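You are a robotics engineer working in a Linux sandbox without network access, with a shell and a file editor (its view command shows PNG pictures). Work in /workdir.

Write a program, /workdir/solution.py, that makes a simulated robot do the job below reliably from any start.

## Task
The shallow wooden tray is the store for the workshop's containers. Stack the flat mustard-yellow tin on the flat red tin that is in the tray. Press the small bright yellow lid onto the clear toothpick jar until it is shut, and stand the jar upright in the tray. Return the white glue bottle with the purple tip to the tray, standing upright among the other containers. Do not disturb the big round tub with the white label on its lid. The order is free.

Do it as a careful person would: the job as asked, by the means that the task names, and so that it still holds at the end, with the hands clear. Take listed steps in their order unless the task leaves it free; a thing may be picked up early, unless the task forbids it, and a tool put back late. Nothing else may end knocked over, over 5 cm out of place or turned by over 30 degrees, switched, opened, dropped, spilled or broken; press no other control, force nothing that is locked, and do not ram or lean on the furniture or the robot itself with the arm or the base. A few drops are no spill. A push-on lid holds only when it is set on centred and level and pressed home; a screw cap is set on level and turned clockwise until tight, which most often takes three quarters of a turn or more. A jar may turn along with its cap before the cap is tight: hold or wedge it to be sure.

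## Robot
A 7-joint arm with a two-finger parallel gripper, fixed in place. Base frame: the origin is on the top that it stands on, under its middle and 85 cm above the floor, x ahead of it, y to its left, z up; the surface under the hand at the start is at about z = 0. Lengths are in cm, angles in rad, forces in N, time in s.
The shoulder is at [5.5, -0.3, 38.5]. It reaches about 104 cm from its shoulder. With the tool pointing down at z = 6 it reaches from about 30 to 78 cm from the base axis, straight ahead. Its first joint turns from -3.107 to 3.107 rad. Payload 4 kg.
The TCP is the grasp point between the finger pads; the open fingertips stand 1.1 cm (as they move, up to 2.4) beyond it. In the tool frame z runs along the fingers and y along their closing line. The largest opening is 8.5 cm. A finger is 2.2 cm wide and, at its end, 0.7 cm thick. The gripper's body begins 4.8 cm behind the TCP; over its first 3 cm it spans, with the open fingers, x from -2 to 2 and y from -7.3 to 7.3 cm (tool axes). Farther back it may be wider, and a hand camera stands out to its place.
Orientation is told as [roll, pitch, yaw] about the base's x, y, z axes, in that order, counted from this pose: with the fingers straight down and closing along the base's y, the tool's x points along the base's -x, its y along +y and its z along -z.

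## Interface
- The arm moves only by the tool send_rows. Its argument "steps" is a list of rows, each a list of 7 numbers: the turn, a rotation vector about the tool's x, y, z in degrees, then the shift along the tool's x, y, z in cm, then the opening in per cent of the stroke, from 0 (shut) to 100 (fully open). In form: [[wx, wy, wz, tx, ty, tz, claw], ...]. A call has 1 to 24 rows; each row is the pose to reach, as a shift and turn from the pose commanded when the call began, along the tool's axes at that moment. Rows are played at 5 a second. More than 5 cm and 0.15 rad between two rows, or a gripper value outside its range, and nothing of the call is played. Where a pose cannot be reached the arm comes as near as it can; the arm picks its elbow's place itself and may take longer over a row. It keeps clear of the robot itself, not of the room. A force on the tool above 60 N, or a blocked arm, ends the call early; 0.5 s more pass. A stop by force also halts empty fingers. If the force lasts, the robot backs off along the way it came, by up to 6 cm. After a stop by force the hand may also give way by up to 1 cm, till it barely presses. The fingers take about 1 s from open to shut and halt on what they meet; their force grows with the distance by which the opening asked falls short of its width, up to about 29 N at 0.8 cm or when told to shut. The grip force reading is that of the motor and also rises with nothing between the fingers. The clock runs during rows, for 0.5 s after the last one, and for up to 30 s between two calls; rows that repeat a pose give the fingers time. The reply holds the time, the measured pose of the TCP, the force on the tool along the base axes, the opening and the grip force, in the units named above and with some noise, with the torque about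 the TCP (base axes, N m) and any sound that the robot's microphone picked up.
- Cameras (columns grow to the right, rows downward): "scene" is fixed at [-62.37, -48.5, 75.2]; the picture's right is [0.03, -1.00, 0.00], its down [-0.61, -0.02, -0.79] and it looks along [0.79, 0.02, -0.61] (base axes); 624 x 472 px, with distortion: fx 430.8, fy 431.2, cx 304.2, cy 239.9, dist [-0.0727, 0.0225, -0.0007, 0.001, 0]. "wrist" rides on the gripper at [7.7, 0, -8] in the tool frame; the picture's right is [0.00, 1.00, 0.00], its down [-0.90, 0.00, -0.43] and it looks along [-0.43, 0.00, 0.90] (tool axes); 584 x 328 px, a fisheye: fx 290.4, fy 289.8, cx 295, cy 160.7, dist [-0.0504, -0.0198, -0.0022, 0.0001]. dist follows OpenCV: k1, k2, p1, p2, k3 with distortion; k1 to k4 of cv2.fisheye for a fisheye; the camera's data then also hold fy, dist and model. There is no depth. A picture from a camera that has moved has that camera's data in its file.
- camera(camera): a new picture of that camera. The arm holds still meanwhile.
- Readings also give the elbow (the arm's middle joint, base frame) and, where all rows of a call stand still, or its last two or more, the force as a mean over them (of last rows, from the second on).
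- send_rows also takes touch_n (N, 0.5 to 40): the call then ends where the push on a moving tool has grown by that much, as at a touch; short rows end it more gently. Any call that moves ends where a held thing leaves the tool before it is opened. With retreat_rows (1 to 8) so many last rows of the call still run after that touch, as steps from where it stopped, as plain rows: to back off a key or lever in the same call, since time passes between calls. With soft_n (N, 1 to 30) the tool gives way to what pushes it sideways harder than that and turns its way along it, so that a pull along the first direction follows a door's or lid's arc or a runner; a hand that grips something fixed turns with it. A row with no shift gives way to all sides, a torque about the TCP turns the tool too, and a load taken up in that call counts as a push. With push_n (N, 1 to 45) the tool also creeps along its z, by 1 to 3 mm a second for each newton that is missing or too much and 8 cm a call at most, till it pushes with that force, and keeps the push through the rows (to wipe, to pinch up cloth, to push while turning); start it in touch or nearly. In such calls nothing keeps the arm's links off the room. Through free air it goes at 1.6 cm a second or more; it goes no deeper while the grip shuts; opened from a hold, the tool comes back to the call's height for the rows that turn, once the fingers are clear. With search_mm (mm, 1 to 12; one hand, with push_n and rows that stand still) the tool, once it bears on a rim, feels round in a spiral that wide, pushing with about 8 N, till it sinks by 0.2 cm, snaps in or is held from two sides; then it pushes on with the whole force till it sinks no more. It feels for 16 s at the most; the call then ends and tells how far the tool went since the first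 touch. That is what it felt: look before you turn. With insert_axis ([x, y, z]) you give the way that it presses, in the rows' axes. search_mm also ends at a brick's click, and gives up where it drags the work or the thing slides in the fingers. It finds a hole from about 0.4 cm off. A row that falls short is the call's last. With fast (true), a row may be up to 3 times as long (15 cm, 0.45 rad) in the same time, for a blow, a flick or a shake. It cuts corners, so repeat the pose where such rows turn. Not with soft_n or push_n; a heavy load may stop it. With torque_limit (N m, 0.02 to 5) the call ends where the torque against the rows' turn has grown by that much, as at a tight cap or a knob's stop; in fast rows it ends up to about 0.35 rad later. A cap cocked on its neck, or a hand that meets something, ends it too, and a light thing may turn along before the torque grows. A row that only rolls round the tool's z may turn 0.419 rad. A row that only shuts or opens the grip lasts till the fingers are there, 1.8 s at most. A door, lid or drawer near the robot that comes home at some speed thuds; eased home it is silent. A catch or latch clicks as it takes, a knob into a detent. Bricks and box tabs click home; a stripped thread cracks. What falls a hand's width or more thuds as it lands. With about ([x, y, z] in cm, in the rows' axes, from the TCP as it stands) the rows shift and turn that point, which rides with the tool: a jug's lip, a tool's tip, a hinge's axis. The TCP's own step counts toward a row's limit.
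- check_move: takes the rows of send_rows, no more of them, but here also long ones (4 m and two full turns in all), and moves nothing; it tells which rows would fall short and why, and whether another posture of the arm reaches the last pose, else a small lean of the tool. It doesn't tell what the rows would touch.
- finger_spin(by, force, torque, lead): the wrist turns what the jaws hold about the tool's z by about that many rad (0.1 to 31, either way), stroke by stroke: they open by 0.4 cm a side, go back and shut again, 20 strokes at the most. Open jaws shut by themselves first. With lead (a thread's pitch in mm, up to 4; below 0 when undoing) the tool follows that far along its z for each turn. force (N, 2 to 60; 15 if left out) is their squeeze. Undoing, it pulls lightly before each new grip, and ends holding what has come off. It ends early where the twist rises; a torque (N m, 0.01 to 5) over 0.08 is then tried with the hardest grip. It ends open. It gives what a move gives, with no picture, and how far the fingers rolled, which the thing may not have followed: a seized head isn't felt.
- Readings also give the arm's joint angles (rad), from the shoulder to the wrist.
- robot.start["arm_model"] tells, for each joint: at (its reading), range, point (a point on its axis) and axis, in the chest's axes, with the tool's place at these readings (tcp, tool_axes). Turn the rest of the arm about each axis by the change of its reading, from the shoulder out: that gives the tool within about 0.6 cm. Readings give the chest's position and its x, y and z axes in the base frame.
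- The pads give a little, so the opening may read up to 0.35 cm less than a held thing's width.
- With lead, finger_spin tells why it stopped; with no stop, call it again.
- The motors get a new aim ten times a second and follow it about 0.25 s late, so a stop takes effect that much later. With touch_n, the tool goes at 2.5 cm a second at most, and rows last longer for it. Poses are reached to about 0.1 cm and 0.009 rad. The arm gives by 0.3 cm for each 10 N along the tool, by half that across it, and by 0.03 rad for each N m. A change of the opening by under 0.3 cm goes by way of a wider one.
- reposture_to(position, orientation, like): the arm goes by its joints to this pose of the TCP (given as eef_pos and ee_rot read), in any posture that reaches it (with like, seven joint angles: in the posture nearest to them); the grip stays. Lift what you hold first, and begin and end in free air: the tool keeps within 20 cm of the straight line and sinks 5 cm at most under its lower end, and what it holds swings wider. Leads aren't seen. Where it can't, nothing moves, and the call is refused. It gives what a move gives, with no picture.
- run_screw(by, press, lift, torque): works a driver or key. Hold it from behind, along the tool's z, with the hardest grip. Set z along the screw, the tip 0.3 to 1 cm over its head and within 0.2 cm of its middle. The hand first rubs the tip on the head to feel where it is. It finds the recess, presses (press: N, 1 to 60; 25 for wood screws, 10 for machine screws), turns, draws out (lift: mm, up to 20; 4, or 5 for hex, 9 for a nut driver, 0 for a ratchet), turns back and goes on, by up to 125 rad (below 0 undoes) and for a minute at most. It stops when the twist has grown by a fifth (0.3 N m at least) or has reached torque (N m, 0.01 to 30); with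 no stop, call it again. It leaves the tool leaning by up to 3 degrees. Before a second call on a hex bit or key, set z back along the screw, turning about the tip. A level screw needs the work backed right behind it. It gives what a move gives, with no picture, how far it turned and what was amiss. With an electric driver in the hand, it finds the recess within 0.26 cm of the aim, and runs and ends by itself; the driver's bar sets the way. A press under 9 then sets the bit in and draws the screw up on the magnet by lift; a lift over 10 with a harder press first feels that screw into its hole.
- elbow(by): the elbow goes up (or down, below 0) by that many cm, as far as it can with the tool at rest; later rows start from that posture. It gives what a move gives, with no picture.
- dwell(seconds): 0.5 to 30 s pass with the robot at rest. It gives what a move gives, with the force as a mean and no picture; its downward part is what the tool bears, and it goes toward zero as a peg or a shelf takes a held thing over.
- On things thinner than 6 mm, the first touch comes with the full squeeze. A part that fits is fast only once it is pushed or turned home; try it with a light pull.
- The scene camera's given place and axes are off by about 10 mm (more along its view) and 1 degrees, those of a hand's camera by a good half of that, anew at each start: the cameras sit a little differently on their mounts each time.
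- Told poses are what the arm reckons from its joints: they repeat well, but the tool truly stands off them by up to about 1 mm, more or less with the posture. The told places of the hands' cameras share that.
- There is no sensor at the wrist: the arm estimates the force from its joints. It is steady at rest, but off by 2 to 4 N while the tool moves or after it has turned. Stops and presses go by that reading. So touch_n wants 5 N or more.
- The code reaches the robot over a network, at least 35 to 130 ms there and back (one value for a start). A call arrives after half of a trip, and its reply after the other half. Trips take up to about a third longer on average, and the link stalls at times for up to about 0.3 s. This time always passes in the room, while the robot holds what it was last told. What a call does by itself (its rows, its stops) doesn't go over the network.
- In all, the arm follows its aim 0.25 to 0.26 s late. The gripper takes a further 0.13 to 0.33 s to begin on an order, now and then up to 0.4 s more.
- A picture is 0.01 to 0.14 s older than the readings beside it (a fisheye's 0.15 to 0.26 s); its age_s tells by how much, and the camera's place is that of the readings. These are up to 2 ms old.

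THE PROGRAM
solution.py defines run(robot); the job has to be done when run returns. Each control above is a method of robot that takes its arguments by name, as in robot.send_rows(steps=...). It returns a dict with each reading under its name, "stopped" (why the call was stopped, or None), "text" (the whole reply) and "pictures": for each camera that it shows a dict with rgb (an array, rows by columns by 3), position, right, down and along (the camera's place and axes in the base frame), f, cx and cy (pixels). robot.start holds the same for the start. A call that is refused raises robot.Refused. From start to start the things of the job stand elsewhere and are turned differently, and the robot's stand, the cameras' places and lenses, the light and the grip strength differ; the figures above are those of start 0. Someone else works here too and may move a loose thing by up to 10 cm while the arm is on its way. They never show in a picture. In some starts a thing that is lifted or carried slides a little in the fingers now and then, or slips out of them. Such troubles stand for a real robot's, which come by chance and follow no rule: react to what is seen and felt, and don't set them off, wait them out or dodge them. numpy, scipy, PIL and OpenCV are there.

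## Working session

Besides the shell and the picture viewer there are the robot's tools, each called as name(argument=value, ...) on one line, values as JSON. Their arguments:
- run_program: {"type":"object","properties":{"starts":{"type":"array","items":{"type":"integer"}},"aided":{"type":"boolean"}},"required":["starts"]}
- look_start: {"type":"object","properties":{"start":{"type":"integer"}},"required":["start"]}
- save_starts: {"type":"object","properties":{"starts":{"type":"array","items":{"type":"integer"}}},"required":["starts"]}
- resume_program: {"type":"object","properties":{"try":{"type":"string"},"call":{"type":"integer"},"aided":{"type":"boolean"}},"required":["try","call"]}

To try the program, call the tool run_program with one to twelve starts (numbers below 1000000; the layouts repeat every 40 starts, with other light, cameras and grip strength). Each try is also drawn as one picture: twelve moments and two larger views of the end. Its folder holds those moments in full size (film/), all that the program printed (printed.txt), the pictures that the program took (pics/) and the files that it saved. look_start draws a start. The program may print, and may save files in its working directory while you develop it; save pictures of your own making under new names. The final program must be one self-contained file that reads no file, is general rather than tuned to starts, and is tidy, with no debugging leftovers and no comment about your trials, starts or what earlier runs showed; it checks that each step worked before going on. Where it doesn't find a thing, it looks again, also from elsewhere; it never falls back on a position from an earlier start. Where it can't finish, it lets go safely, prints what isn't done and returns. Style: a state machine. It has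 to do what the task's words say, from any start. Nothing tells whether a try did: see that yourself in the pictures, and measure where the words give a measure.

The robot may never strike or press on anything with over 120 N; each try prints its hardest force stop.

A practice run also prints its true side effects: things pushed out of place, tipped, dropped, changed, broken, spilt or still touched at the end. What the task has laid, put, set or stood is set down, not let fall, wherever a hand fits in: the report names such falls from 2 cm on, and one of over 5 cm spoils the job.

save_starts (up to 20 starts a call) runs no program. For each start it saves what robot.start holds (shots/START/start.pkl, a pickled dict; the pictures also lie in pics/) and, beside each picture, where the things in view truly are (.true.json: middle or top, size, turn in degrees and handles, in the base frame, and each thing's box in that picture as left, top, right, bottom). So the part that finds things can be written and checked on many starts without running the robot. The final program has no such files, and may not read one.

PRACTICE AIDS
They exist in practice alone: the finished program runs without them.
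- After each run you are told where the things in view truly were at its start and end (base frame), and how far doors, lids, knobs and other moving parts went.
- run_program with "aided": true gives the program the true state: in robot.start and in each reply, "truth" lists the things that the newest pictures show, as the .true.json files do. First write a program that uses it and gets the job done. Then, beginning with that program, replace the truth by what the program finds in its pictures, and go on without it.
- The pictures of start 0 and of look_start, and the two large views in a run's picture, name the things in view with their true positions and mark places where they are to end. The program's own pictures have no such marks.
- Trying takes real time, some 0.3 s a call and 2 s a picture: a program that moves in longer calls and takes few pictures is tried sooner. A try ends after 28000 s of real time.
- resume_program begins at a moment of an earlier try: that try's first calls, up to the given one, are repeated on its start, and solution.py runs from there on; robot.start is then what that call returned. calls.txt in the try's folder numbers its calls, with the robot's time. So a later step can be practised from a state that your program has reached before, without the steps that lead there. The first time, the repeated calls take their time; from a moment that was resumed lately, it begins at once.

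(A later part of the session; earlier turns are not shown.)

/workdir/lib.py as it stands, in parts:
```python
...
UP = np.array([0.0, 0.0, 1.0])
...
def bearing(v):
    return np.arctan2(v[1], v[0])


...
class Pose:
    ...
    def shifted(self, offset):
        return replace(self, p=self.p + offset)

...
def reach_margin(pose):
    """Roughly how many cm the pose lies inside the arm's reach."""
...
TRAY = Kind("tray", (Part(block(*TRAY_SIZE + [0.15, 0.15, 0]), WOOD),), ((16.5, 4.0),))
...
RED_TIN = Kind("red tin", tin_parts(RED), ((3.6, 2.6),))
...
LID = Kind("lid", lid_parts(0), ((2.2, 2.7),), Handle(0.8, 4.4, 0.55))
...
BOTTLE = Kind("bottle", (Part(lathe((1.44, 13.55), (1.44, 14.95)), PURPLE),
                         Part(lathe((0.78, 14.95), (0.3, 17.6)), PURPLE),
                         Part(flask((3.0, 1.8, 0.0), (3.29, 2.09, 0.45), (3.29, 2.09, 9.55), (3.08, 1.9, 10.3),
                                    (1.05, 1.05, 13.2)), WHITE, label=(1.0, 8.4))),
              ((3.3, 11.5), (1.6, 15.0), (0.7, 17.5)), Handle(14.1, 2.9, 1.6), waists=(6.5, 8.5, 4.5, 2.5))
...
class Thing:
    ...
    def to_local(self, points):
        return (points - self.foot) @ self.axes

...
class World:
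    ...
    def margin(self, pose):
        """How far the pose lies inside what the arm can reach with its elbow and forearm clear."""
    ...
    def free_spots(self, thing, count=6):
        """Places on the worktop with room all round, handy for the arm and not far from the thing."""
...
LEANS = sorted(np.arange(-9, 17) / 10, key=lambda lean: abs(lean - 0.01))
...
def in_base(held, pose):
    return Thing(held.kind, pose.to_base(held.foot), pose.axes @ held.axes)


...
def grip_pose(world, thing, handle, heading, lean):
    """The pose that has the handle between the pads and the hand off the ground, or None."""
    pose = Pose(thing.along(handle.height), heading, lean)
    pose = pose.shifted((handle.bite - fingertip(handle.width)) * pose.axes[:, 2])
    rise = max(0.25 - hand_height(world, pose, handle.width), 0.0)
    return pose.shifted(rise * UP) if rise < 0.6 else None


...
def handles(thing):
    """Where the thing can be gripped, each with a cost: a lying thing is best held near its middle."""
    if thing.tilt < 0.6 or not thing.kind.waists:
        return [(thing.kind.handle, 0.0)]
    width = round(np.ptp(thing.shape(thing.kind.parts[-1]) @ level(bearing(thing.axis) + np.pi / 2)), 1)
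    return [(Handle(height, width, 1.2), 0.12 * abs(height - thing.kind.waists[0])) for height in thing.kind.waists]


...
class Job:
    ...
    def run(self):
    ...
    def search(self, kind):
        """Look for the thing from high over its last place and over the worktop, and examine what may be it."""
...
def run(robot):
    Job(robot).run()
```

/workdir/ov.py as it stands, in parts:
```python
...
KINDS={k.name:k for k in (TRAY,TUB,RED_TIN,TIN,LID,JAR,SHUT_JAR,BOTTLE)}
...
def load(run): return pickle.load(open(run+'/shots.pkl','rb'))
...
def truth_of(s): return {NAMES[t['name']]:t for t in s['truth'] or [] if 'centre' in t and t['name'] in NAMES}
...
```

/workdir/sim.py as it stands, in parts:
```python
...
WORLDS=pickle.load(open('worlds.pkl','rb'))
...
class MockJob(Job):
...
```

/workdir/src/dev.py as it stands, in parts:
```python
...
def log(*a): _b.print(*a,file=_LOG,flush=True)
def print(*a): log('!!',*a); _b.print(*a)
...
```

run_program(starts=[112,116,119,120,121,123,124,125], aided=true)

```text
start 112: the program ran to its end; ended at 338 s after 207 calls; force stops 0; side effects: glue bottle tipped; glue bottle was dropped, not set down; picture: runs/021_start112/film.png
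truly, at the start (base frame, cm): wax tin middle [19.8, -19.8, 1.2], turned -45.0 degrees; stain tin middle [42.1, -22.3, 1.6], turned -45.0 degrees; toothpick jar middle [31.1, -8.5, 3.5], turned -45.0 degrees; parts tray top [40.3, -30.4, 0.4], turned -45.0 degrees; glue bottle middle [56.0, -62.6, 8.8], turned -56.0 degrees; wood filler tub middle [34.0, -33.2, 4.8], turned -45.0 degrees; lid middle [34.0, -33.2, 9.2], turned -45.0 degrees; wax tin lid middle [19.8, -19.8, 2.2], turned -45.0 degrees; parts tray middle [40.3, -30.4, 2.0], turned -45.0 degrees
truly, at the end (base frame, cm): wax tin middle [42.1, -22.2, 4.2], turned -79.0 degrees; stain tin middle [42.2, -22.3, 1.6], turned -45.0 degrees; toothpick jar middle [43.5, -34.5, 3.9], turned 22.0 degrees; parts tray top [40.3, -30.4, 0.4], turned -45.0 degrees; glue bottle middle [64.3, -41.9, 3.2], turned 51.0 degrees; wood filler tub middle [34.0, -33.2, 4.8], turned -45.0 degrees; toothpick jar lid middle [43.5, -34.5, 7.9], turned 37.0 degrees; lid middle [34.0, -33.2, 9.2], turned -45.0 degrees; wax tin lid middle [42.1, -22.2, 5.1], turned -79.0 degrees; stain tin lid middle [42.2, -22.3, 2.5], turned -45.0 degrees; parts tray middle [40.3, -30.4, 2.0], turned -45.0 degrees
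truly, parts that move: left low cupboard door turns from 0 (shut) to 108 (open) degrees: 0 at the start, 0 to 0 on the way, 0 at the end
carry: left the tool
carry: the red tin is not seen where it was
The shut jar has slid by 0.2 cm in the fingers.
carry: left the tool
choose: no way is found to move the bottle
Not done: the glue bottle does not stand in the tray.

start 116: the program ran to its end; ended at 1495 s after 790 calls; force stops 0; side effects: wax tin tipped; picture: runs/021_start116/film.png
truly, at the start (base frame, cm): wax tin middle [0.0, -28.0, 1.2], turned -90.0 degrees; stain tin middle [14.0, -45.5, 1.6], turned -90.0 degrees; toothpick jar middle [16.0, -28.0, 3.5], turned -90.0 degrees; parts tray top [7.0, -50.0, 0.4], turned -90.0 degrees; glue bottle middle [12.3, -80.4, 8.8], turned -159.0 degrees; wood filler tub middle [0.5, -47.5, 4.8], turned -90.0 degrees; lid middle [0.5, -47.5, 9.2], turned -90.0 degrees; stain tin lid middle [14.0, -45.5, 2.5], turned -90.0 degrees; parts tray middle [7.0, -50.0, 2.0], turned -90.0 degrees; wax tin lid middle [0.0, -28.0, 2.2], turned -90.0 degrees; toothpick jar lid middle [17.0, -73.0, 1.4], turned -90.0 degrees
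truly, at the end (base frame, cm): wax tin middle [15.1, -38.9, 3.4], turned -16.0 degrees; stain tin middle [14.0, -45.5, 1.6], turned -90.0 degrees; toothpick jar middle [16.0, -28.0, 3.5], turned -90.0 degrees; parts tray top [7.0, -50.0, 0.4], turned -90.0 degrees; glue bottle middle [13.5, -53.8, 9.1], turned 6.0 degrees; wood filler tub middle [0.5, -47.5, 4.8], turned -90.0 degrees; lid middle [0.5, -47.5, 9.2], turned -90.0 degrees; stain tin lid middle [14.0, -45.5, 2.5], turned -90.0 degrees; parts tray middle [7.0, -50.0, 2.0], turned -90.0 degrees; wax tin lid middle [15.1, -38.0, 3.8], turned -16.0 degrees; toothpick jar lid middle [18.2, -72.1, 1.4], turned -145.0 degrees
truly, parts that move: left low cupboard door turns from 0 (shut) to 108 (open) degrees: 0 at the start, 0 to 0 on the way, 0 at the end; right low cupboard door turns from 0 (shut) to 108 (open) degrees: 0 at the start, 0 to 0 on the way, 0 at the end
carry: left the tool
approach: the mustard tin is not seen where it was
approach: the mustard tin is not seen where it was
approach: the mustard tin is not seen where it was
approach: the mustard tin is not seen where it was
approach: the mustard tin is not seen where it was
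approach: the mustard tin is not seen where it was
approach: the mustard tin is not seen where it was
approach: the mustard tin is not seen where it was
approach: the mustard tin is not seen where it was
approach: the mustard tin is not seen where it was
approach: the mustard tin is not seen where it was
approach: the mustard tin is not seen where it was
approach: the mustard tin is not seen where it was
carry: left the tool
The lid has slid by 0.4 cm in the fingers.
carry: stopped in row 7: the held thing left the tool; the commanded pose is now the measured one
The lid has slid by 1.1 cm in the fingers.
The lid has slid by 0.5 cm in the fingers.
carry: stopped in row 13: the held thing left the tool; the commanded pose is now the measured one
carry: stopped in row 13: the held thing left the tool; the commanded pose is now the measured one
The lid has slid by 2.7 cm in the fingers.
carry: no way is found to set the lid down
The lid has slid by 1.9 cm in the fingers.
carry: no way is found to set the lid down
carry: the lid has left the fingers
The lid has slid by 0.4 cm in the fingers.
The lid has slid by 1.2 cm in the fingers.
The lid has slid by 1.0 cm in the fingers.
The lid has slid by 0.2 cm in the fingers.
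The lid has slid by 0.7 cm in the fingers.
The lid has slid by 2.8 cm in the fingers.
carry: no way is found to set the lid down
carry: stopped in row 9: the held thing left the tool; the commanded pose is now the measured one
The lid has slid by 0.8 cm in the fingers.
The lid has slid by 0.7 cm in the fingers.
carry: left the tool
approach: the bottle is not seen where it was
The bottle has slid by 0.2 cm in the fingers.
Not done: the lid is not shut on the jar.
Not done: the mustard tin is not stacked on the red tin.
Not done: the shut jar does not stand in the tray.

start 119: the program ran to its end; ended at 443 s after 265 calls; force stops 0; side effects: none; picture: runs/021_start119/film.png
truly, at the start (base frame, cm): wax tin middle [5.0, -28.0, 1.2], turned -90.0 degrees; stain tin middle [19.0, -45.5, 1.6], turned -90.0 degrees; toothpick jar middle [21.0, -28.0, 3.5], turned -90.0 degrees; parts tray top [12.0, -50.0, 0.4], turned -90.0 degrees; glue bottle middle [2.7, -64.1, 8.8], turned -159.0 degrees; wood filler tub middle [5.5, -47.5, 4.8], turned -90.0 degrees; lid middle [5.5, -47.5, 9.2], turned -90.0 degrees; wax tin lid middle [5.0, -28.0, 2.2], turned -90.0 degrees; parts tray middle [12.0, -50.0, 2.0], turned -90.0 degrees; stain tin lid middle [19.0, -45.5, 2.5], turned -90.0 degrees; toothpick middle [20.7, -29.4, 3.5], turned 52.0 degrees; toothpick middle [21.2, -29.4, 3.6], turned 177.0 degrees; toothpick middle [21.6, -29.4, 3.6], turned -167.0 degrees
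truly, at the end (base frame, cm): wax tin middle [19.0, -45.5, 4.2], turned 5.0 degrees; stain tin middle [19.0, -45.5, 1.6], turned -90.0 degrees; toothpick jar middle [11.7, -55.1, 3.9], turned -81.0 degrees; glue bottle middle [18.6, -53.8, 9.1], turned -117.0 degrees; wood filler tub middle [5.5, -47.5, 4.8], turned -90.0 degrees; lid middle [5.5, -47.5, 9.2], turned -90.0 degrees; toothpick jar lid middle [11.7, -55.1, 7.9], turned -55.0 degrees; toothpick middle [11.6, -56.5, 3.9], turned 63.0 degrees; wax tin lid middle [19.0, -45.5, 5.1], turned 5.0 degrees; parts tray middle [12.0, -50.0, 2.0], turned -90.0 degrees; stain tin lid middle [19.0, -45.5, 2.5], turned -90.0 degrees
carry: left the tool
carry: the red tin is not seen where it was
carry: left the tool
carry: left the tool

start 120: the program ran to its end; ended at 390 s after 228 calls; force stops 0; side effects: none; picture: runs/021_start120/film.png
truly, at the start (base frame, cm): wax tin middle [5.0, -28.0, 1.2], turned -90.0 degrees; stain tin middle [19.0, -45.5, 1.6], turned -90.0 degrees; toothpick jar middle [21.0, -28.0, 3.5], turned -90.0 degrees; parts tray top [12.0, -50.0, 0.4], turned -90.0 degrees; glue bottle middle [11.2, -94.8, 8.8], turned -56.0 degrees; wood filler tub middle [5.5, -47.5, 4.8], turned -90.0 degrees; stain tin lid middle [19.0, -45.5, 2.5], turned -90.0 degrees; lid middle [5.5, -47.5, 9.2], turned -90.0 degrees; wax tin lid middle [5.0, -28.0, 2.2], turned -90.0 degrees; parts tray middle [12.0, -50.0, 2.0], turned -90.0 degrees
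truly, at the end (base frame, cm): wax tin middle [19.0, -45.6, 4.2], turned -83.0 degrees; toothpick jar middle [11.4, -55.3, 3.9], turned -22.0 degrees; parts tray top [12.0, -50.0, 0.4], turned -90.0 degrees; glue bottle middle [18.5, -53.9, 9.1], turned -52.0 degrees; wood filler tub middle [5.5, -47.5, 4.8], turned -90.0 degrees; toothpick jar lid middle [11.4, -55.3, 7.9], turned 4.0 degrees; lid middle [5.5, -47.5, 9.2], turned -90.0 degrees; wax tin lid middle [19.0, -45.6, 5.1], turned -83.0 degrees; stain tin lid middle [19.0, -45.5, 2.5], turned -90.0 degrees; parts tray middle [12.0, -50.0, 2.0], turned -90.0 degrees
truly, parts that move: left low cupboard door turns from 0 (shut) to 108 (open) degrees: 0 at the start, 0 to 0 on the way, 0 at the end
carry: left the tool
carry: left the tool
carry: left the tool

start 121: the program ran to its end; ended at 412 s after 232 calls; force stops 0; side effects: none; picture: runs/021_start121/film.png
truly, at the start (base frame, cm): wax tin middle [0.0, -23.0, 1.2], turned -90.0 degrees; stain tin middle [14.0, -40.5, 1.6], turned -90.0 degrees; toothpick jar middle [16.0, -23.0, 3.5], turned -90.0 degrees; parts tray top [7.0, -45.0, 0.4], turned -90.0 degrees; glue bottle middle [10.7, -76.3, 8.8], turned 48.0 degrees; wood filler tub middle [0.5, -42.5, 4.8], turned -90.0 degrees; toothpick middle [15.9, -23.7, 3.5], turned -90.0 degrees; toothpick middle [15.7, -23.0, 3.4], turned 130.0 degrees; toothpick middle [15.2, -23.4, 3.5], turned -122.0 degrees; toothpick middle [14.7, -23.3, 3.5], turned 147.0 degrees; stain tin lid middle [14.0, -40.5, 2.5], turned -90.0 degrees; wax tin lid middle [0.0, -23.0, 2.2], turned -90.0 degrees; lid middle [0.5, -42.5, 9.2], turned -90.0 degrees; pickup spring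 middle [18.2, -50.2, 0.6], turned -46.0 degrees
truly, at the end (base frame, cm): wax tin middle [14.1, -40.6, 4.2], turned -113.0 degrees; stain tin middle [14.0, -40.5, 1.6], turned -90.0 degrees; toothpick jar middle [6.5, -50.2, 3.9], turned 17.0 degrees; parts tray top [7.0, -45.0, 0.4], turned -90.0 degrees; glue bottle middle [13.5, -49.0, 9.1], turned 54.0 degrees; wood filler tub middle [0.5, -42.5, 4.8], turned -90.0 degrees; toothpick jar lid middle [6.5, -50.2, 7.9], turned 41.0 degrees; lid middle [0.5, -42.5, 9.2], turned -90.0 degrees; wax tin lid middle [14.1, -40.6, 5.1], turned -113.0 degrees; stain tin lid middle [14.0, -40.5, 2.5], turned -90.0 degrees; parts tray middle [7.0, -45.0, 2.0], turned -90.0 degrees
carry: left the tool
carry: left the tool
The shut jar has slid by 0.3 cm in the fingers.

start 123: the program ran to its end; ended at 1068 s after 622 calls; force stops 0; side effects: none; picture: runs/021_start123/film.png
truly, at the start (base frame, cm): wax tin middle [0.0, -23.0, 1.2], turned -90.0 degrees; stain tin middle [14.0, -40.5, 1.6], turned -90.0 degrees; toothpick jar middle [16.0, -23.0, 3.5], turned -90.0 degrees; parts tray top [7.0, -45.0, 0.4], turned -90.0 degrees; glue bottle middle [11.2, -89.0, 8.8], turned -51.0 degrees; wood filler tub middle [0.5, -42.5, 4.8], turned -90.0 degrees; lid middle [0.5, -42.5, 9.2], turned -90.0 degrees; wax tin lid middle [0.0, -23.0, 2.2], turned -90.0 degrees; parts tray middle [7.0, -45.0, 2.0], turned -90.0 degrees; stain tin lid middle [14.0, -40.5, 2.5], turned -90.0 degrees
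truly, at the end (base frame, cm): wax tin middle [13.9, -40.5, 4.2], turned -107.0 degrees; stain tin middle [14.0, -40.5, 1.6], turned -90.0 degrees; toothpick jar middle [16.1, -22.9, 3.5], turned -90.0 degrees; parts tray top [7.0, -45.0, 0.4], turned -90.0 degrees; glue bottle middle [13.1, -48.9, 9.1], turned -34.0 degrees; wood filler tub middle [0.5, -42.5, 4.8], turned -90.0 degrees; lid middle [0.5, -42.5, 9.2], turned -90.0 degrees; wax tin lid middle [13.9, -40.5, 5.1], turned -107.0 degrees; stain tin lid middle [14.0, -40.5, 2.5], turned -90.0 degrees; parts tray middle [7.0, -45.0, 2.0], turned -90.0 degrees; toothpick jar lid middle [11.7, -73.0, 1.4], turned 153.0 degrees
truly, parts that move: right low cupboard door turns from 0 (shut) to 108 (open) degrees: 0 at the start, 0 to 0 on the way, 0 at the end
carry: left the tool
carry: left the tool
The lid has slid by 0.8 cm in the fingers.
The lid has slid by 0.2 cm in the fingers.
The lid has slid by 0.2 cm in the fingers.
The lid has slid by 0.5 cm in the fingers.
The lid has slid by 0.4 cm in the fingers.
The lid has slid by 0.3 cm in the fingers.
The lid has slid by 0.4 cm in the fingers.
The lid has slid by 0.3 cm in the fingers.
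The lid has slid by 0.3 cm in the fingers.
The lid has slid by 0.8 cm in the fingers.
The lid has slid by 0.4 cm in the fingers.
The lid has slid by 0.3 cm in the fingers.
The lid has slid by 0.4 cm in the fingers.
The lid has slid by 0.3 cm in the fingers.
carry: left the tool
Not done: the lid is not shut on the jar.
Not done: the shut jar does not stand in the tray.

start 124: the program ran to its end; ended at 575 s after 349 calls; force stops 0; side effects: none; picture: runs/021_start124/film.png
truly, at the start (base frame, cm): wax tin middle [19.8, -19.8, 1.2], turned -45.0 degrees; stain tin middle [42.1, -22.3, 1.6], turned -45.0 degrees; toothpick jar middle [31.1, -8.5, 3.5], turned -45.0 degrees; glue bottle middle [57.5, -71.6, 8.8], turned -137.0 degrees; wood filler tub middle [34.0, -33.2, 4.8], turned -45.0 degrees; lid middle [34.0, -33.2, 9.2], turned -45.0 degrees; stain tin lid middle [42.1, -22.3, 2.5], turned -45.0 degrees; parts tray middle [40.3, -30.4, 2.0], turned -45.0 degrees; wax tin lid middle [19.8, -19.8, 2.2], turned -45.0 degrees; toothpick jar lid middle [63.7, -39.6, 1.4], turned -45.0 degrees
truly, at the end (base frame, cm): wax tin middle [42.0, -22.3, 4.2], turned -113.0 degrees; stain tin middle [42.1, -22.3, 1.6], turned -45.0 degrees; toothpick jar middle [43.5, -34.5, 3.9], turned -39.0 degrees; parts tray top [40.3, -30.4, 0.4], turned -45.0 degrees; glue bottle middle [47.8, -28.6, 9.1], turned 124.0 degrees; wood filler tub middle [34.0, -33.2, 4.8], turned -45.0 degrees; toothpick jar lid middle [43.5, -34.5, 7.9], turned -21.0 degrees; lid middle [34.0, -33.2, 9.2], turned -45.0 degrees; wax tin lid middle [42.0, -22.3, 5.1], turned -113.0 degrees; stain tin lid middle [42.1, -22.3, 2.5], turned -45.0 degrees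; parts tray middle [40.3, -30.4, 2.0], turned -45.0 degrees
truly, parts that move: left low cupboard door turns from 0 (shut) to 108 (open) degrees: 0 at the start, 0 to 0 on the way, 0 at the end
carry: left the tool
carry: stopped in row 10: the held thing left the tool; the commanded pose is now the measured one
carry: stopped in row 4: the held thing left the tool; the commanded pose is now the measured one
carry: left the tool
The bottle has slid by 0.6 cm in the fingers.
carry: left the tool
The bottle has slid by 0.2 cm in the fingers.

start 125: the program ran to its end; ended at 696 s after 374 calls; force stops 0; side effects: none; picture: runs/021_start125/film.png
truly, at the start (base frame, cm): wax tin middle [19.8, -19.8, 1.2], turned -45.0 degrees; stain tin middle [42.1, -22.3, 1.6], turned -45.0 degrees; toothpick jar middle [31.1, -8.5, 3.5], turned -45.0 degrees; glue bottle middle [39.5, -50.8, 8.8], turned 29.0 degrees; wood filler tub middle [34.0, -33.2, 4.8], turned -45.0 degrees; lid middle [34.0, -33.2, 9.2], turned -45.0 degrees; wax tin lid middle [19.8, -19.8, 2.2], turned -45.0 degrees; parts tray middle [40.3, -30.4, 2.0], turned -45.0 degrees; stain tin lid middle [42.1, -22.3, 2.5], turned -45.0 degrees
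truly, at the end (base frame, cm): wax tin middle [42.2, -22.3, 4.2], turned -60.0 degrees; stain tin middle [42.1, -22.3, 1.6], turned -45.0 degrees; toothpick jar middle [31.0, -8.2, 3.5], turned -47.0 degrees; parts tray top [40.3, -30.4, 0.4], turned -45.0 degrees; glue bottle middle [39.5, -50.8, 8.8], turned 29.0 degrees; wood filler tub middle [34.0, -33.2, 4.8], turned -45.0 degrees
truly, parts that move: left low cupboard door turns from 0 (shut) to 108 (open) degrees: 0 at the start, 0 to 0 on the way, 0 at the end
carry: left the tool
carry: left the tool
approach: the lid is not seen where it was
inspect: the arm fell short of a pose
approach: the lid is not seen where it was
inspect: the arm fell short of a pose
inspect: the arm fell short of a pose
inspect: the arm fell short of a pose
The lid has slid by 1.0 cm in the fingers.
set_down: stopped in row 10: the held thing left the tool; the commanded pose is now the measured one
approach: the lid is not seen where it was
inspect: the arm fell short of a pose
inspect: the arm fell short of a pose
inspect: the arm fell short of a pose
inspect: the arm fell short of a pose
inspect: the arm fell short of a pose
inspect: the arm fell short of a pose
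inspect: the arm fell short of a pose
inspect: the arm fell short of a pose
inspect: the arm fell short of a pose
inspect: the arm fell short of a pose
inspect: the arm fell short of a pose
inspect: the arm fell short of a pose
inspect: the arm fell short of a pose
inspect: the arm fell short of a pose
inspect: the arm fell short of a pose
inspect: the arm fell short of a pose
inspect: the arm fell short of a pose
inspect: the arm fell short of a pose
inspect: the arm fell short of a pose
inspect: the arm fell short of a pose
inspect: the arm fell short of a pose
inspect: the arm fell short of a pose
inspect: the arm fell short of a pose
inspect: the arm fell short of a pose
inspect: the arm fell short of a pose
inspect: the arm fell short of a pose
inspect: the arm fell short of a pose
inspect: the arm fell short of a pose
inspect: the arm fell short of a pose
inspect: the arm fell short of a pose
Not done: the lid is not shut on the jar.
Not done: the shut jar does not stand in the tray.
Not done: the glue bottle does not stand in the tray.
```

```bash
cd /workdir && for s in 112 116 123 125; do echo $s $(grep "DROP" runs/021_start$s/log.txt | cut -c9-); done; f=runs/021_start125/log.txt; n=$(grep -n "DROP lid" $f | cut -d: -f1); tail -n +$n $f | grep "move\|!!\|REPOST\|  = lid" | head -16 | cut -c1-170; n=$(grep -n "fell short" $f | sed -n 7p | cut -d: -f1); head -$n $f | tail -22 | sed 's/F\[[^]]*\]//; s/tchNone//' | cut -c1-170
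```

```text
112 mustard tin [7.65 5.78 6.66] 0.0 bottle [ 8.57 -11.96 6.71] 0.0
116 mustard tin [-8.28 -9.68 6.65] 0.0 lid [ -8.74 -10.57 10.33] 0.0 bottle [-0.7 25.62 4.73] 0.45
123 mustard tin [ 7.04 10.16 6.68] 0.0 lid [ 8.05 20.81 13.38] 0.0 bottle [ -3.31 -12.45 4.37] -0.45
125 mustard tin [7.91 6.47 6.74] 0.0 lid [8.31 9.38 8.33] 0.0
!! carry: left the tool
** moved jar [31.1, -8.5, 3.5] [31.0, -8.2, 3.5] 0
  = lid [ 29.64 -15.96   2.7 ] tilt3.14 err[0.04 0.04]
  move lid h0.8 w4.4 o6.6 l0.7 r1.08 -> [48.36 -6.32  0.  ] tilt1.6 homeFalse
!! approach: the lid is not seen where it was
!! inspect: the arm fell short of a pose
  = lid [ 29.74 -16.01   2.7 ] tilt3.14 err[ 0.14 -0.01]
  move lid h0.8 w4.4 o6.6 l0.7 r1.08 -> [48.36 -6.32  0.  ] tilt1.6 homeFalse
!! approach: the lid is not seen where it was
!! inspect: the arm fell short of a pose
!! inspect: the arm fell short of a pose
!! inspect: the arm fell short of a pose
  = lid [ 29.73 -16.04   2.7 ] tilt3.14 err[ 0.13 -0.04]
  move lid h0.8 w4.4 o6.6 l-0.9 r-2.05 -> [ 56.36 -44.32   0.  ] tilt1.6 homeFalse
  = lid [ 29.75 -15.87   2.7 ] tilt3.14 err[0.15 0.13]
!! The lid has slid by 1.0 cm in the fingers.
   #278 t572 n12  p[ 28.02 -14.12  33.95] l-0.26 r-0.27  w6.59 f0 q[-1.02  0.2  -0.45  1.93  0.01  1.29 -0.28]  
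   #279 t577 n12  p[18.71  0.5  49.43] l-0.36 r-0.19  w6.59 f0 q[-0.27 -0.18 -0.16  1.8  -0.05  1.89 -0.04]  
   #280 t580 n12  p[12.51 10.3  49.85] l-0.43 r-0.14  w6.59 f0 q[ 0.14 -0.17 -0.62  1.77 -0.05  1.94  0.13]  
   #281 t583 n12  p[ 6.26 20.07 42.26] l-0.50 r-0.10  w6.59 f0 q[ 0.65  0.27 -1.08  1.77  0.09  1.73 -0.33]  
   #282 t585 n11  p[ 6.23 20.12 22.76] l-0.50 r-0.11  w6.59 f0 q[ 0.89  0.63 -0.88  2.11  0.35  1.14 -0.56]  
   #283 pic93 [58.5, -46.4, 1.4] tilt 180
   #284 t588 ELBOW 4.2 [22.   18.41 72.8 ]->[ 8.2  17.99 76.41] p[ 6.23 20.15 22.73] q[ 1.48  0.45 -0.04  2.13 -0.01  1.06 -0.06] 
   #285 t591 n12  p[-3.81 23.71 19.55] l-0.82 r0.04  w6.59 f0 q[ 1.87  0.84 -0.18  1.73  0.1   1.4  -0.1 ]  
   #286 t592 n6  p[-4.07 23.35 19.03] l-0.82 r0.04  w6.59 f0 q[ 1.88  0.85 -0.18  1.73  0.11  1.4  -0.1 ]  
!! inspect: the arm fell short of a pose
RECOVER lid
   #287 t593 n3  p[-4.07 23.35 19.05] l-0.82 r0.04  w6.59 f0 q[ 1.88  0.85 -0.18  1.74  0.11  1.4  -0.1 ]  
   #288 t595 n5  p[-4.06 23.32 22.99] l-0.82 r0.04  w6.59 f0 q[ 1.87  0.77 -0.19  1.72  0.1   1.48 -0.1 ]  
INSPECT lid
   #289 t596 n24  p[-4.01 23.35 24.4 ] l-0.82 r0.05  w6.59 f0 q[ 1.87  0.74 -0.2   1.72  0.1   1.51 -0.1 ]  
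!! inspect: the arm fell short of a pose
RECOVER lid
   #290 t597 n3  p[-4.01 23.34 24.37] l-0.82 r0.05  w6.59 f0 q[ 1.87  0.75 -0.2   1.72  0.1   1.51 -0.1 ]  
   #291 t598 n3  p[-4.03 23.31 24.82] l-0.82 r0.05  w6.59 f0 q[ 1.87  0.74 -0.2   1.72  0.1   1.52 -0.1 ]  
INSPECT lid
   #292 t600 n24  p[-4.02 23.3  24.81] l-0.82 r0.05  w6.59 f0 q[ 1.87  0.74 -0.2   1.72  0.1   1.52 -0.1 ]  
!! inspect: the arm fell short of a pose
```

```bash
cd /workdir && f=runs/021_start123/log.txt; n=$(grep -n "DROP lid" $f | cut -d: -f1); tail -n +$n $f | grep "move\|!!\|REPOST\|  = lid\|pic\|^SET\|^GRASP" | awk '/pic/{last=$0; next} {print $0, "|", last}' | sed 's/  */ /g' | head -30 | cut -c1-170
```

```text
!! carry: left the tool | 
 = lid [ 11.31 -28.94 2.7 ] tilt3.14 err[0.01 0.06] | #128 pic46 [11.3, -29.0, 1.4] tilt 180
 move lid h0.8 w4.4 o6.6 l-0.8 r-2.06 -> [ 10.99 -66.79 -0. ] tilt1.6 homeFalse | #134 pic49 [11.3, -29.0, 1.4] tilt 180
 = lid [ 11.89 -29.05 2.7 ] tilt3.14 err[ 0.59 -0.05] | #141 pic51 [11.3, -29.0, 1.4] tilt 180
GRASP lid | #141 pic51 [11.3, -29.0, 1.4] tilt 180
!! The lid has slid by 0.8 cm in the fingers. | #152 pic54 [21.9, -37.2, 9.3] tilt 134
!! The lid has slid by 0.2 cm in the fingers. | #162 pic57 [11.0, -66.9, 3.9] tilt 91
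SET_DOWN lid | #164 pic58 [10.7, -66.9, 3.9] tilt 91
** #169 t292 REPOSTURE p[ 7.1 -44.83 35.98] q[-1.55 0.37 0. 1.55 -0. 1.22 0. ] | #164 pic58 [10.7, -66.9, 3.9] tilt 91
 = lid [ 11.37 -70.8 2.7 ] tilt3.14 err[0.17 0. ] | #173 pic60 [11.2, -70.8, 1.4] tilt 180
 move lid h0.8 w4.4 o6.6 l-0.7 r-2.43 -> [ 10.99 -68.79 -0. ] tilt1.6 homeFalse | #173 pic60 [11.2, -70.8, 1.4] tilt 180
 = lid [ 11.47 -70.73 2.7 ] tilt3.14 err[0.27 0.07] | #181 pic62 [11.2, -70.8, 1.4] tilt 180
GRASP lid | #181 pic62 [11.2, -70.8, 1.4] tilt 180
!! The lid has slid by 0.2 cm in the fingers. | #191 pic65 [10.4, -69.2, 4.1] tilt 140
!! The lid has slid by 0.5 cm in the fingers. | #199 pic69 [10.9, -68.8, 4.0] tilt 91
SET_DOWN lid | #201 pic70 [10.7, -68.8, 3.5] tilt 106
!! The lid has slid by 0.4 cm in the fingers. | #203 pic71 [10.7, -68.8, 2.2] tilt 106
 = lid [ 10.83 -72.18 2.7 ] tilt3.14 err[0.03 0.02] | #209 pic73 [10.8, -72.2, 1.4] tilt 180
 move lid h0.8 w4.4 o6.6 l-0.7 r-2.61 -> [ 10.99 -68.79 -0. ] tilt1.6 homeFalse | #209 pic73 [10.8, -72.2, 1.4] tilt 180
 = lid [ 11.17 -72.24 2.7 ] tilt3.14 err[ 0.37 -0.04] | #215 pic75 [10.8, -72.2, 1.4] tilt 180
GRASP lid | #215 pic75 [10.8, -72.2, 1.4] tilt 180
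!! The lid has slid by 0.3 cm in the fingers. | #231 pic81 [10.9, -68.5, 4.3] tilt 135
SET_DOWN lid | #233 pic82 [10.9, -69.0, 4.1] tilt 91
 = lid [ 11.2 -73.34 2.7 ] tilt3.14 err[ 0. -0.04] | #240 pic84 [11.2, -73.3, 1.4] tilt 180
 move lid h0.8 w4.4 o6.6 l-0.7 r-2.61 -> [ 10.99 -68.79 -0. ] tilt1.6 homeFalse | #240 pic84 [11.2, -73.3, 1.4] tilt 180
 = lid [ 11.47 -73.31 2.7 ] tilt3.14 err[ 0.27 -0.01] | #246 pic86 [11.2, -73.3, 1.4] tilt 180
GRASP lid | #246 pic86 [11.2, -73.3, 1.4] tilt 180
SET_DOWN lid | #264 pic93 [11.0, -68.8, 4.3] tilt 90
 = lid [ 11.17 -72.99 2.7 ] tilt3.14 err[0.07 0.01] | #271 pic95 [11.1, -73.0, 1.4] tilt 180
 move lid h0.8 w4.4 o6.6 l-0.7 r-2.61 -> [ 10.99 -68.79 -0. ] tilt1.6 homeFalse | #271 pic95 [11.1, -73.0, 1.4] tilt 180
```

```bash
cd /workdir && cat > sl.py <<'E'
import glob,re,sys,numpy as np
out=[];lifts={}
for d in sorted(sum([glob.glob(f'runs/{r}_*') for r in sys.argv[1:]],[])):
    st='';t0=None;P=None;seen=False;tilt=0
    for l in open(d+'/log.txt'):
        m=re.match(r'([A-Z_]+) (.*)',l)
        if m: st,sub=m.groups()
        if l.startswith('  move'): ok='h0.8 w4.4 o6.6 l0.0' in l or 'lid' not in l
        m=re.match(r'\s+#\d+ t(\d+) n(\d+).* p\[([^]]*)\]',l)
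        if m:
            t=int(m.group(1)); p=np.array(m.group(3).split(),float)
            if st=='GRASP' and m.group(2)=='3': t0=t+1; run=0; seen=False; lifts[sub]=lifts.get(sub,0)+1; tp=t
            elif t0: run+=np.linalg.norm(p-P)
            P=p; tprev,tp=(tp if t0 else 0),t
        if t0 and not seen and (('left the tool;' in l or 'left the fingers' in l) and l.startswith('!!') or l.startswith('** true slide') and np.linalg.norm(np.array(re.search(r'\[([^]]*)\]',l).group(1).split(),float))>.35):
            seen=True; out.append((sub,'slide' if 'slide' in l else 'OUT',tprev-t0,tp-t0,round(run),d[5:]))
        if 'DROP' in l: seen=True
print(lifts)
for k in ('mustard tin','lid','shut jar','bottle'): print(k,' '.join(f"{o[1]}:{o[2]}-{o[3]}s/{o[4]}cm" for o in sorted(out,key=lambda o:o[3]) if o[0]==k and o[5] not in('021_start116','021_start123','020_start116','020_start113','020_start117')))
E
python sl.py 010 011 015 018 019 020 021
cat > rt.py <<'E'
from sim import *
for name in ('0','2','4','5','13','18','20','27','33','9'):
    if name not in WORLDS and int(name) not in WORLDS: continue
    j=MockJob(name if name in WORLDS else int(name),0); H=[]
    f=j.arm.follow
    def g(poses,touch=None):
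        if j.held and j.move.kind is LID: H.extend([j.things[TRAY].to_local(in_base(j.held,p).foot) for p in poses])
        return f(poses,touch)
    j.arm.follow=g; j.run(); H=np.array(H); sg=np.sign(j.things[TRAY].to_local(j.things[RED_TIN].foot)[0]); H[:,:2]*=sg
    print(name,np.round(j.things[TRAY].foot[:2]),' '.join(f'{a:.0f},{b:.0f},{c:.0f}' for a,b,c in H[4:60:4]))
E
python rt.py
```

```text
{'mustard tin': 85, 'lid': 113, 'shut jar': 61, 'bottle': 80}
mustard tin OUT:-1-3s/2cm OUT:3-4s/7cm OUT:2-4s/12cm OUT:2-4s/13cm OUT:3-4s/6cm OUT:3-5s/8cm OUT:3-6s/11cm OUT:5-6s/5cm
lid OUT:-1-2s/2cm OUT:3-4s/2cm OUT:2-5s/18cm OUT:2-5s/14cm OUT:2-5s/20cm OUT:2-5s/15cm slide:2-5s/20cm OUT:6-8s/24cm OUT:8-10s/38cm OUT:34-38s/66cm
shut jar 
bottle OUT:2-5s/18cm OUT:2-5s/14cm slide:2-5s/12cm slide:2-5s/17cm slide:2-6s/16cm OUT:2-8s/33cm OUT:2-8s/34cm OUT:8-8s/33cm slide:6-9s/31cm slide:5-9s/30cm slide:9-13s/44cm OUT:17-19s/49cm
2 [  7. -50.] 10,-23,2 15,-19,2 19,-14,2 22,-9,2 22,-5,2 22,-0,2 22,4,2 22,9,2 21,13,2 18,18,6 13,22,10 11,24,13 8,26,16 9,24,13
5 [ 40. -30.] 10,-23,2 10,-17,4 9,-11,7 9,-6,7 9,0,8 8,6,8 8,12,8 8,18,10 7,24,13 8,24,13 9,22,9 9,22,7 9,22,7 9,22,7
13 [ 37. -34.] 10,-23,2 10,-17,4 10,-12,7 9,-6,7 9,0,8 9,6,8 9,12,8 8,18,10 8,24,16 8,24,16 9,22,10 9,22,8 9,22,7 9,22,7
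```

```bash
cd /workdir && cat > pw.py <<'E'
from ov import *
def world_at(run,i):
    S=load(run); s=S[i]; W=World(); w=[x['world'] for x in S[:i%len(S)+10] if x.get('world') and x['world'][0]][-1]
    W.walls,W.worktop,W.litter=w; W.things.update({KINDS[n]:Thing(KINDS[n],*v) for n,v in s['things'].items()}); return W,s
E
python - <<'E'
from pw import *
W,s=world_at('runs/021_start112',-1); t=W.things[BOTTLE]; print(t.foot,t.axis,t.tilt,truth_of(s).get(BOTTLE),W.walls)
for h,c in handles(t):
  for side in (0,np.pi):
    o=[]
    for lean in LEANS[:9]:
        p=grip_pose(W,t,h,bearing(t.axis)+side,lean)
        if p: o.append(f'{lean}:{reach_margin(p):.1f}/{W.margin(p):.1f}/{W.margin(p.shifted(6*UP)):.1f}')
    print(h.height,h.width,round(p.roll,2),*o)
print(W.free_spots(t))
E
f=runs/021_start125/log.txt; n=$(grep -n "left the tool;" $f | head -1| cut -d: -f1); tail -n +$n $f | grep "pic\|rec\|!!" | head -14 | sed 's/  */ /g' | cut -c1-100
```

```text
[ 57.68 -35.74   3.29] [ 0.73 -0.68  0.03] 1.539647071407029 {'name': 'glue bottle', 'centre': [64.3, -41.9, 3.2], 'size': [6.6, 4.2, 17.5], 'yaw': 51.0, 'tilt': 90, 'foot_top_z': [-0.3, 6.8]} [(array([0.71, 0.71, 0.  ]), np.float64(38.59465839996603))]
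6.5 4.5 -0.13 0.0:3.7/3.7/3.7 0.1:6.8/6.8/6.8 -0.1:0.5/0.5/0.5 0.2:9.9/9.9/10.0 -0.2:-2.7/-2.7/-2.6 0.3:12.9/12.9/13.1 -0.3:-5.8/-5.8/-5.7 0.4:15.8/12.5/13.0 -0.4:-8.8/-8.8/-8.6
6.5 4.5 3.01 0.0:-6.2/-6.2/-6.2 0.1:-6.2/-6.2/-6.2 -0.1:-6.2/-6.2/-6.2 0.2:-6.2/-6.2/-6.2 -0.2:-6.2/-6.2/-6.2 0.3:-6.2/-6.2/-6.2 -0.3:-6.2/-6.2/-6.2 0.4:-8.8/-8.8/-8.6 -0.4:-6.2/-6.2/-6.2
8.5 4.5 -0.13 0.0:1.7/1.7/1.7 0.1:4.8/4.8/4.9 -0.1:-1.5/-1.5/-1.5 0.2:7.9/7.9/8.0 -0.2:-4.6/-4.6/-4.6 0.3:11.0/11.0/11.1 -0.3:-7.8/-7.8/-7.7 0.4:13.8/12.7/13.2 -0.4:-10.8/-10.8/-10.6
8.5 4.5 3.01 0.0:-6.3/-6.3/-6.3 0.1:-6.3/-6.3/-6.3 -0.1:-6.3/-6.3/-6.3 0.2:-6.3/-6.3/-6.3 -0.2:-6.3/-6.3/-6.3 0.3:-7.8/-7.8/-7.7 -0.3:-6.3/-6.3/-6.3 0.4:-10.8/-10.8/-10.6 -0.4:-6.3/-6.3/-6.3
4.5 4.5 -0.13 0.0:5.6/5.6/5.6 0.1:8.8/8.8/8.8 -0.1:2.5/2.5/2.5 0.2:11.9/11.9/12.0 -0.2:-0.7/-0.7/-0.6 0.3:14.9/13.1/13.6 -0.3:-3.8/-3.8/-3.7 0.4:17.7/12.3/12.8 -0.4:-6.8/-6.8/-6.7
4.5 4.5 3.01 0.0:-6.1/-6.1/-6.1 0.1:-6.1/-6.1/-6.1 -0.1:-6.1/-6.1/-6.1 0.2:-6.1/-6.1/-6.1 -0.2:-6.1/-6.1/-6.1 0.3:-6.1/-6.1/-6.1 -0.3:-6.1/-6.1/-6.1 0.4:-6.8/-6.8/-6.7 -0.4:-6.1/-6.1/-6.1
2.5 4.5 -0.14 0.0:7.6/7.6/7.6 0.1:10.8/10.8/10.8 -0.1:4.4/4.4/4.5 0.2:13.9/13.6/13.9 -0.2:1.3/1.3/1.4 0.3:16.9/12.9/13.4 -0.3:-1.8/-1.8/-1.7 0.4:19.7/12.0/12.6 -0.4:-4.9/-4.9/-4.7
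2.5 4.5 3.0 0.0:-6.0/-6.0/-6.0 0.1:-6.1/-6.1/-6.1 -0.1:-6.0/-6.0/-6.0 0.2:-6.1/-6.1/-6.1 -0.2:-6.0/-6.0/-6.0 0.3:-6.1/-6.1/-6.1 -0.3:-6.0/-6.0/-6.0 0.4:-6.1/-6.1/-6.1 -0.4:-6.0/-6.0/-6.0
[array([ 60.28, -42.25,   0.  ]), array([ 64.28, -36.25,   0.  ]), array([ 54.28, -48.25,   0.  ]), array([ 48.28, -54.25,   0.  ]), array([ 64.28, -22.25,   0.  ]), array([ 68.28, -42.25,   0.  ])]
!! set_down: stopped in row 10: the held thing left the tool; the commanded pose is now the measured
 #252 pic81 [58.5, -46.4, 1.4] tilt 180
 #254 pic82 [58.5, -46.4, 1.4] tilt 180
 #256 pic83 [58.5, -46.4, 1.4] tilt 180
 rec lid 2 (array([ 58.59, -46.44, 2.7 ]), 3.14, 0.62)
 #258 pic84 [58.5, -46.4, 1.4] tilt 180
 #260 pic85 [58.5, -46.4, 1.4] tilt 180
 #262 pic86 [58.5, -46.4, 1.4] tilt 180
 rec jar 2 (array([30.68, -7.99, 0. ]), 0.0, 1.0)
 rec lid 1 (array([ 58.85, -46.36, 2.7 ]), 3.14, 0.75)
 #265 pic87 [58.5, -46.4, 1.4] tilt 180
 rec lid 1 None
!! approach: the lid is not seen where it was
 #269 pic88 [58.5, -46.4, 1.4] tilt 180
```

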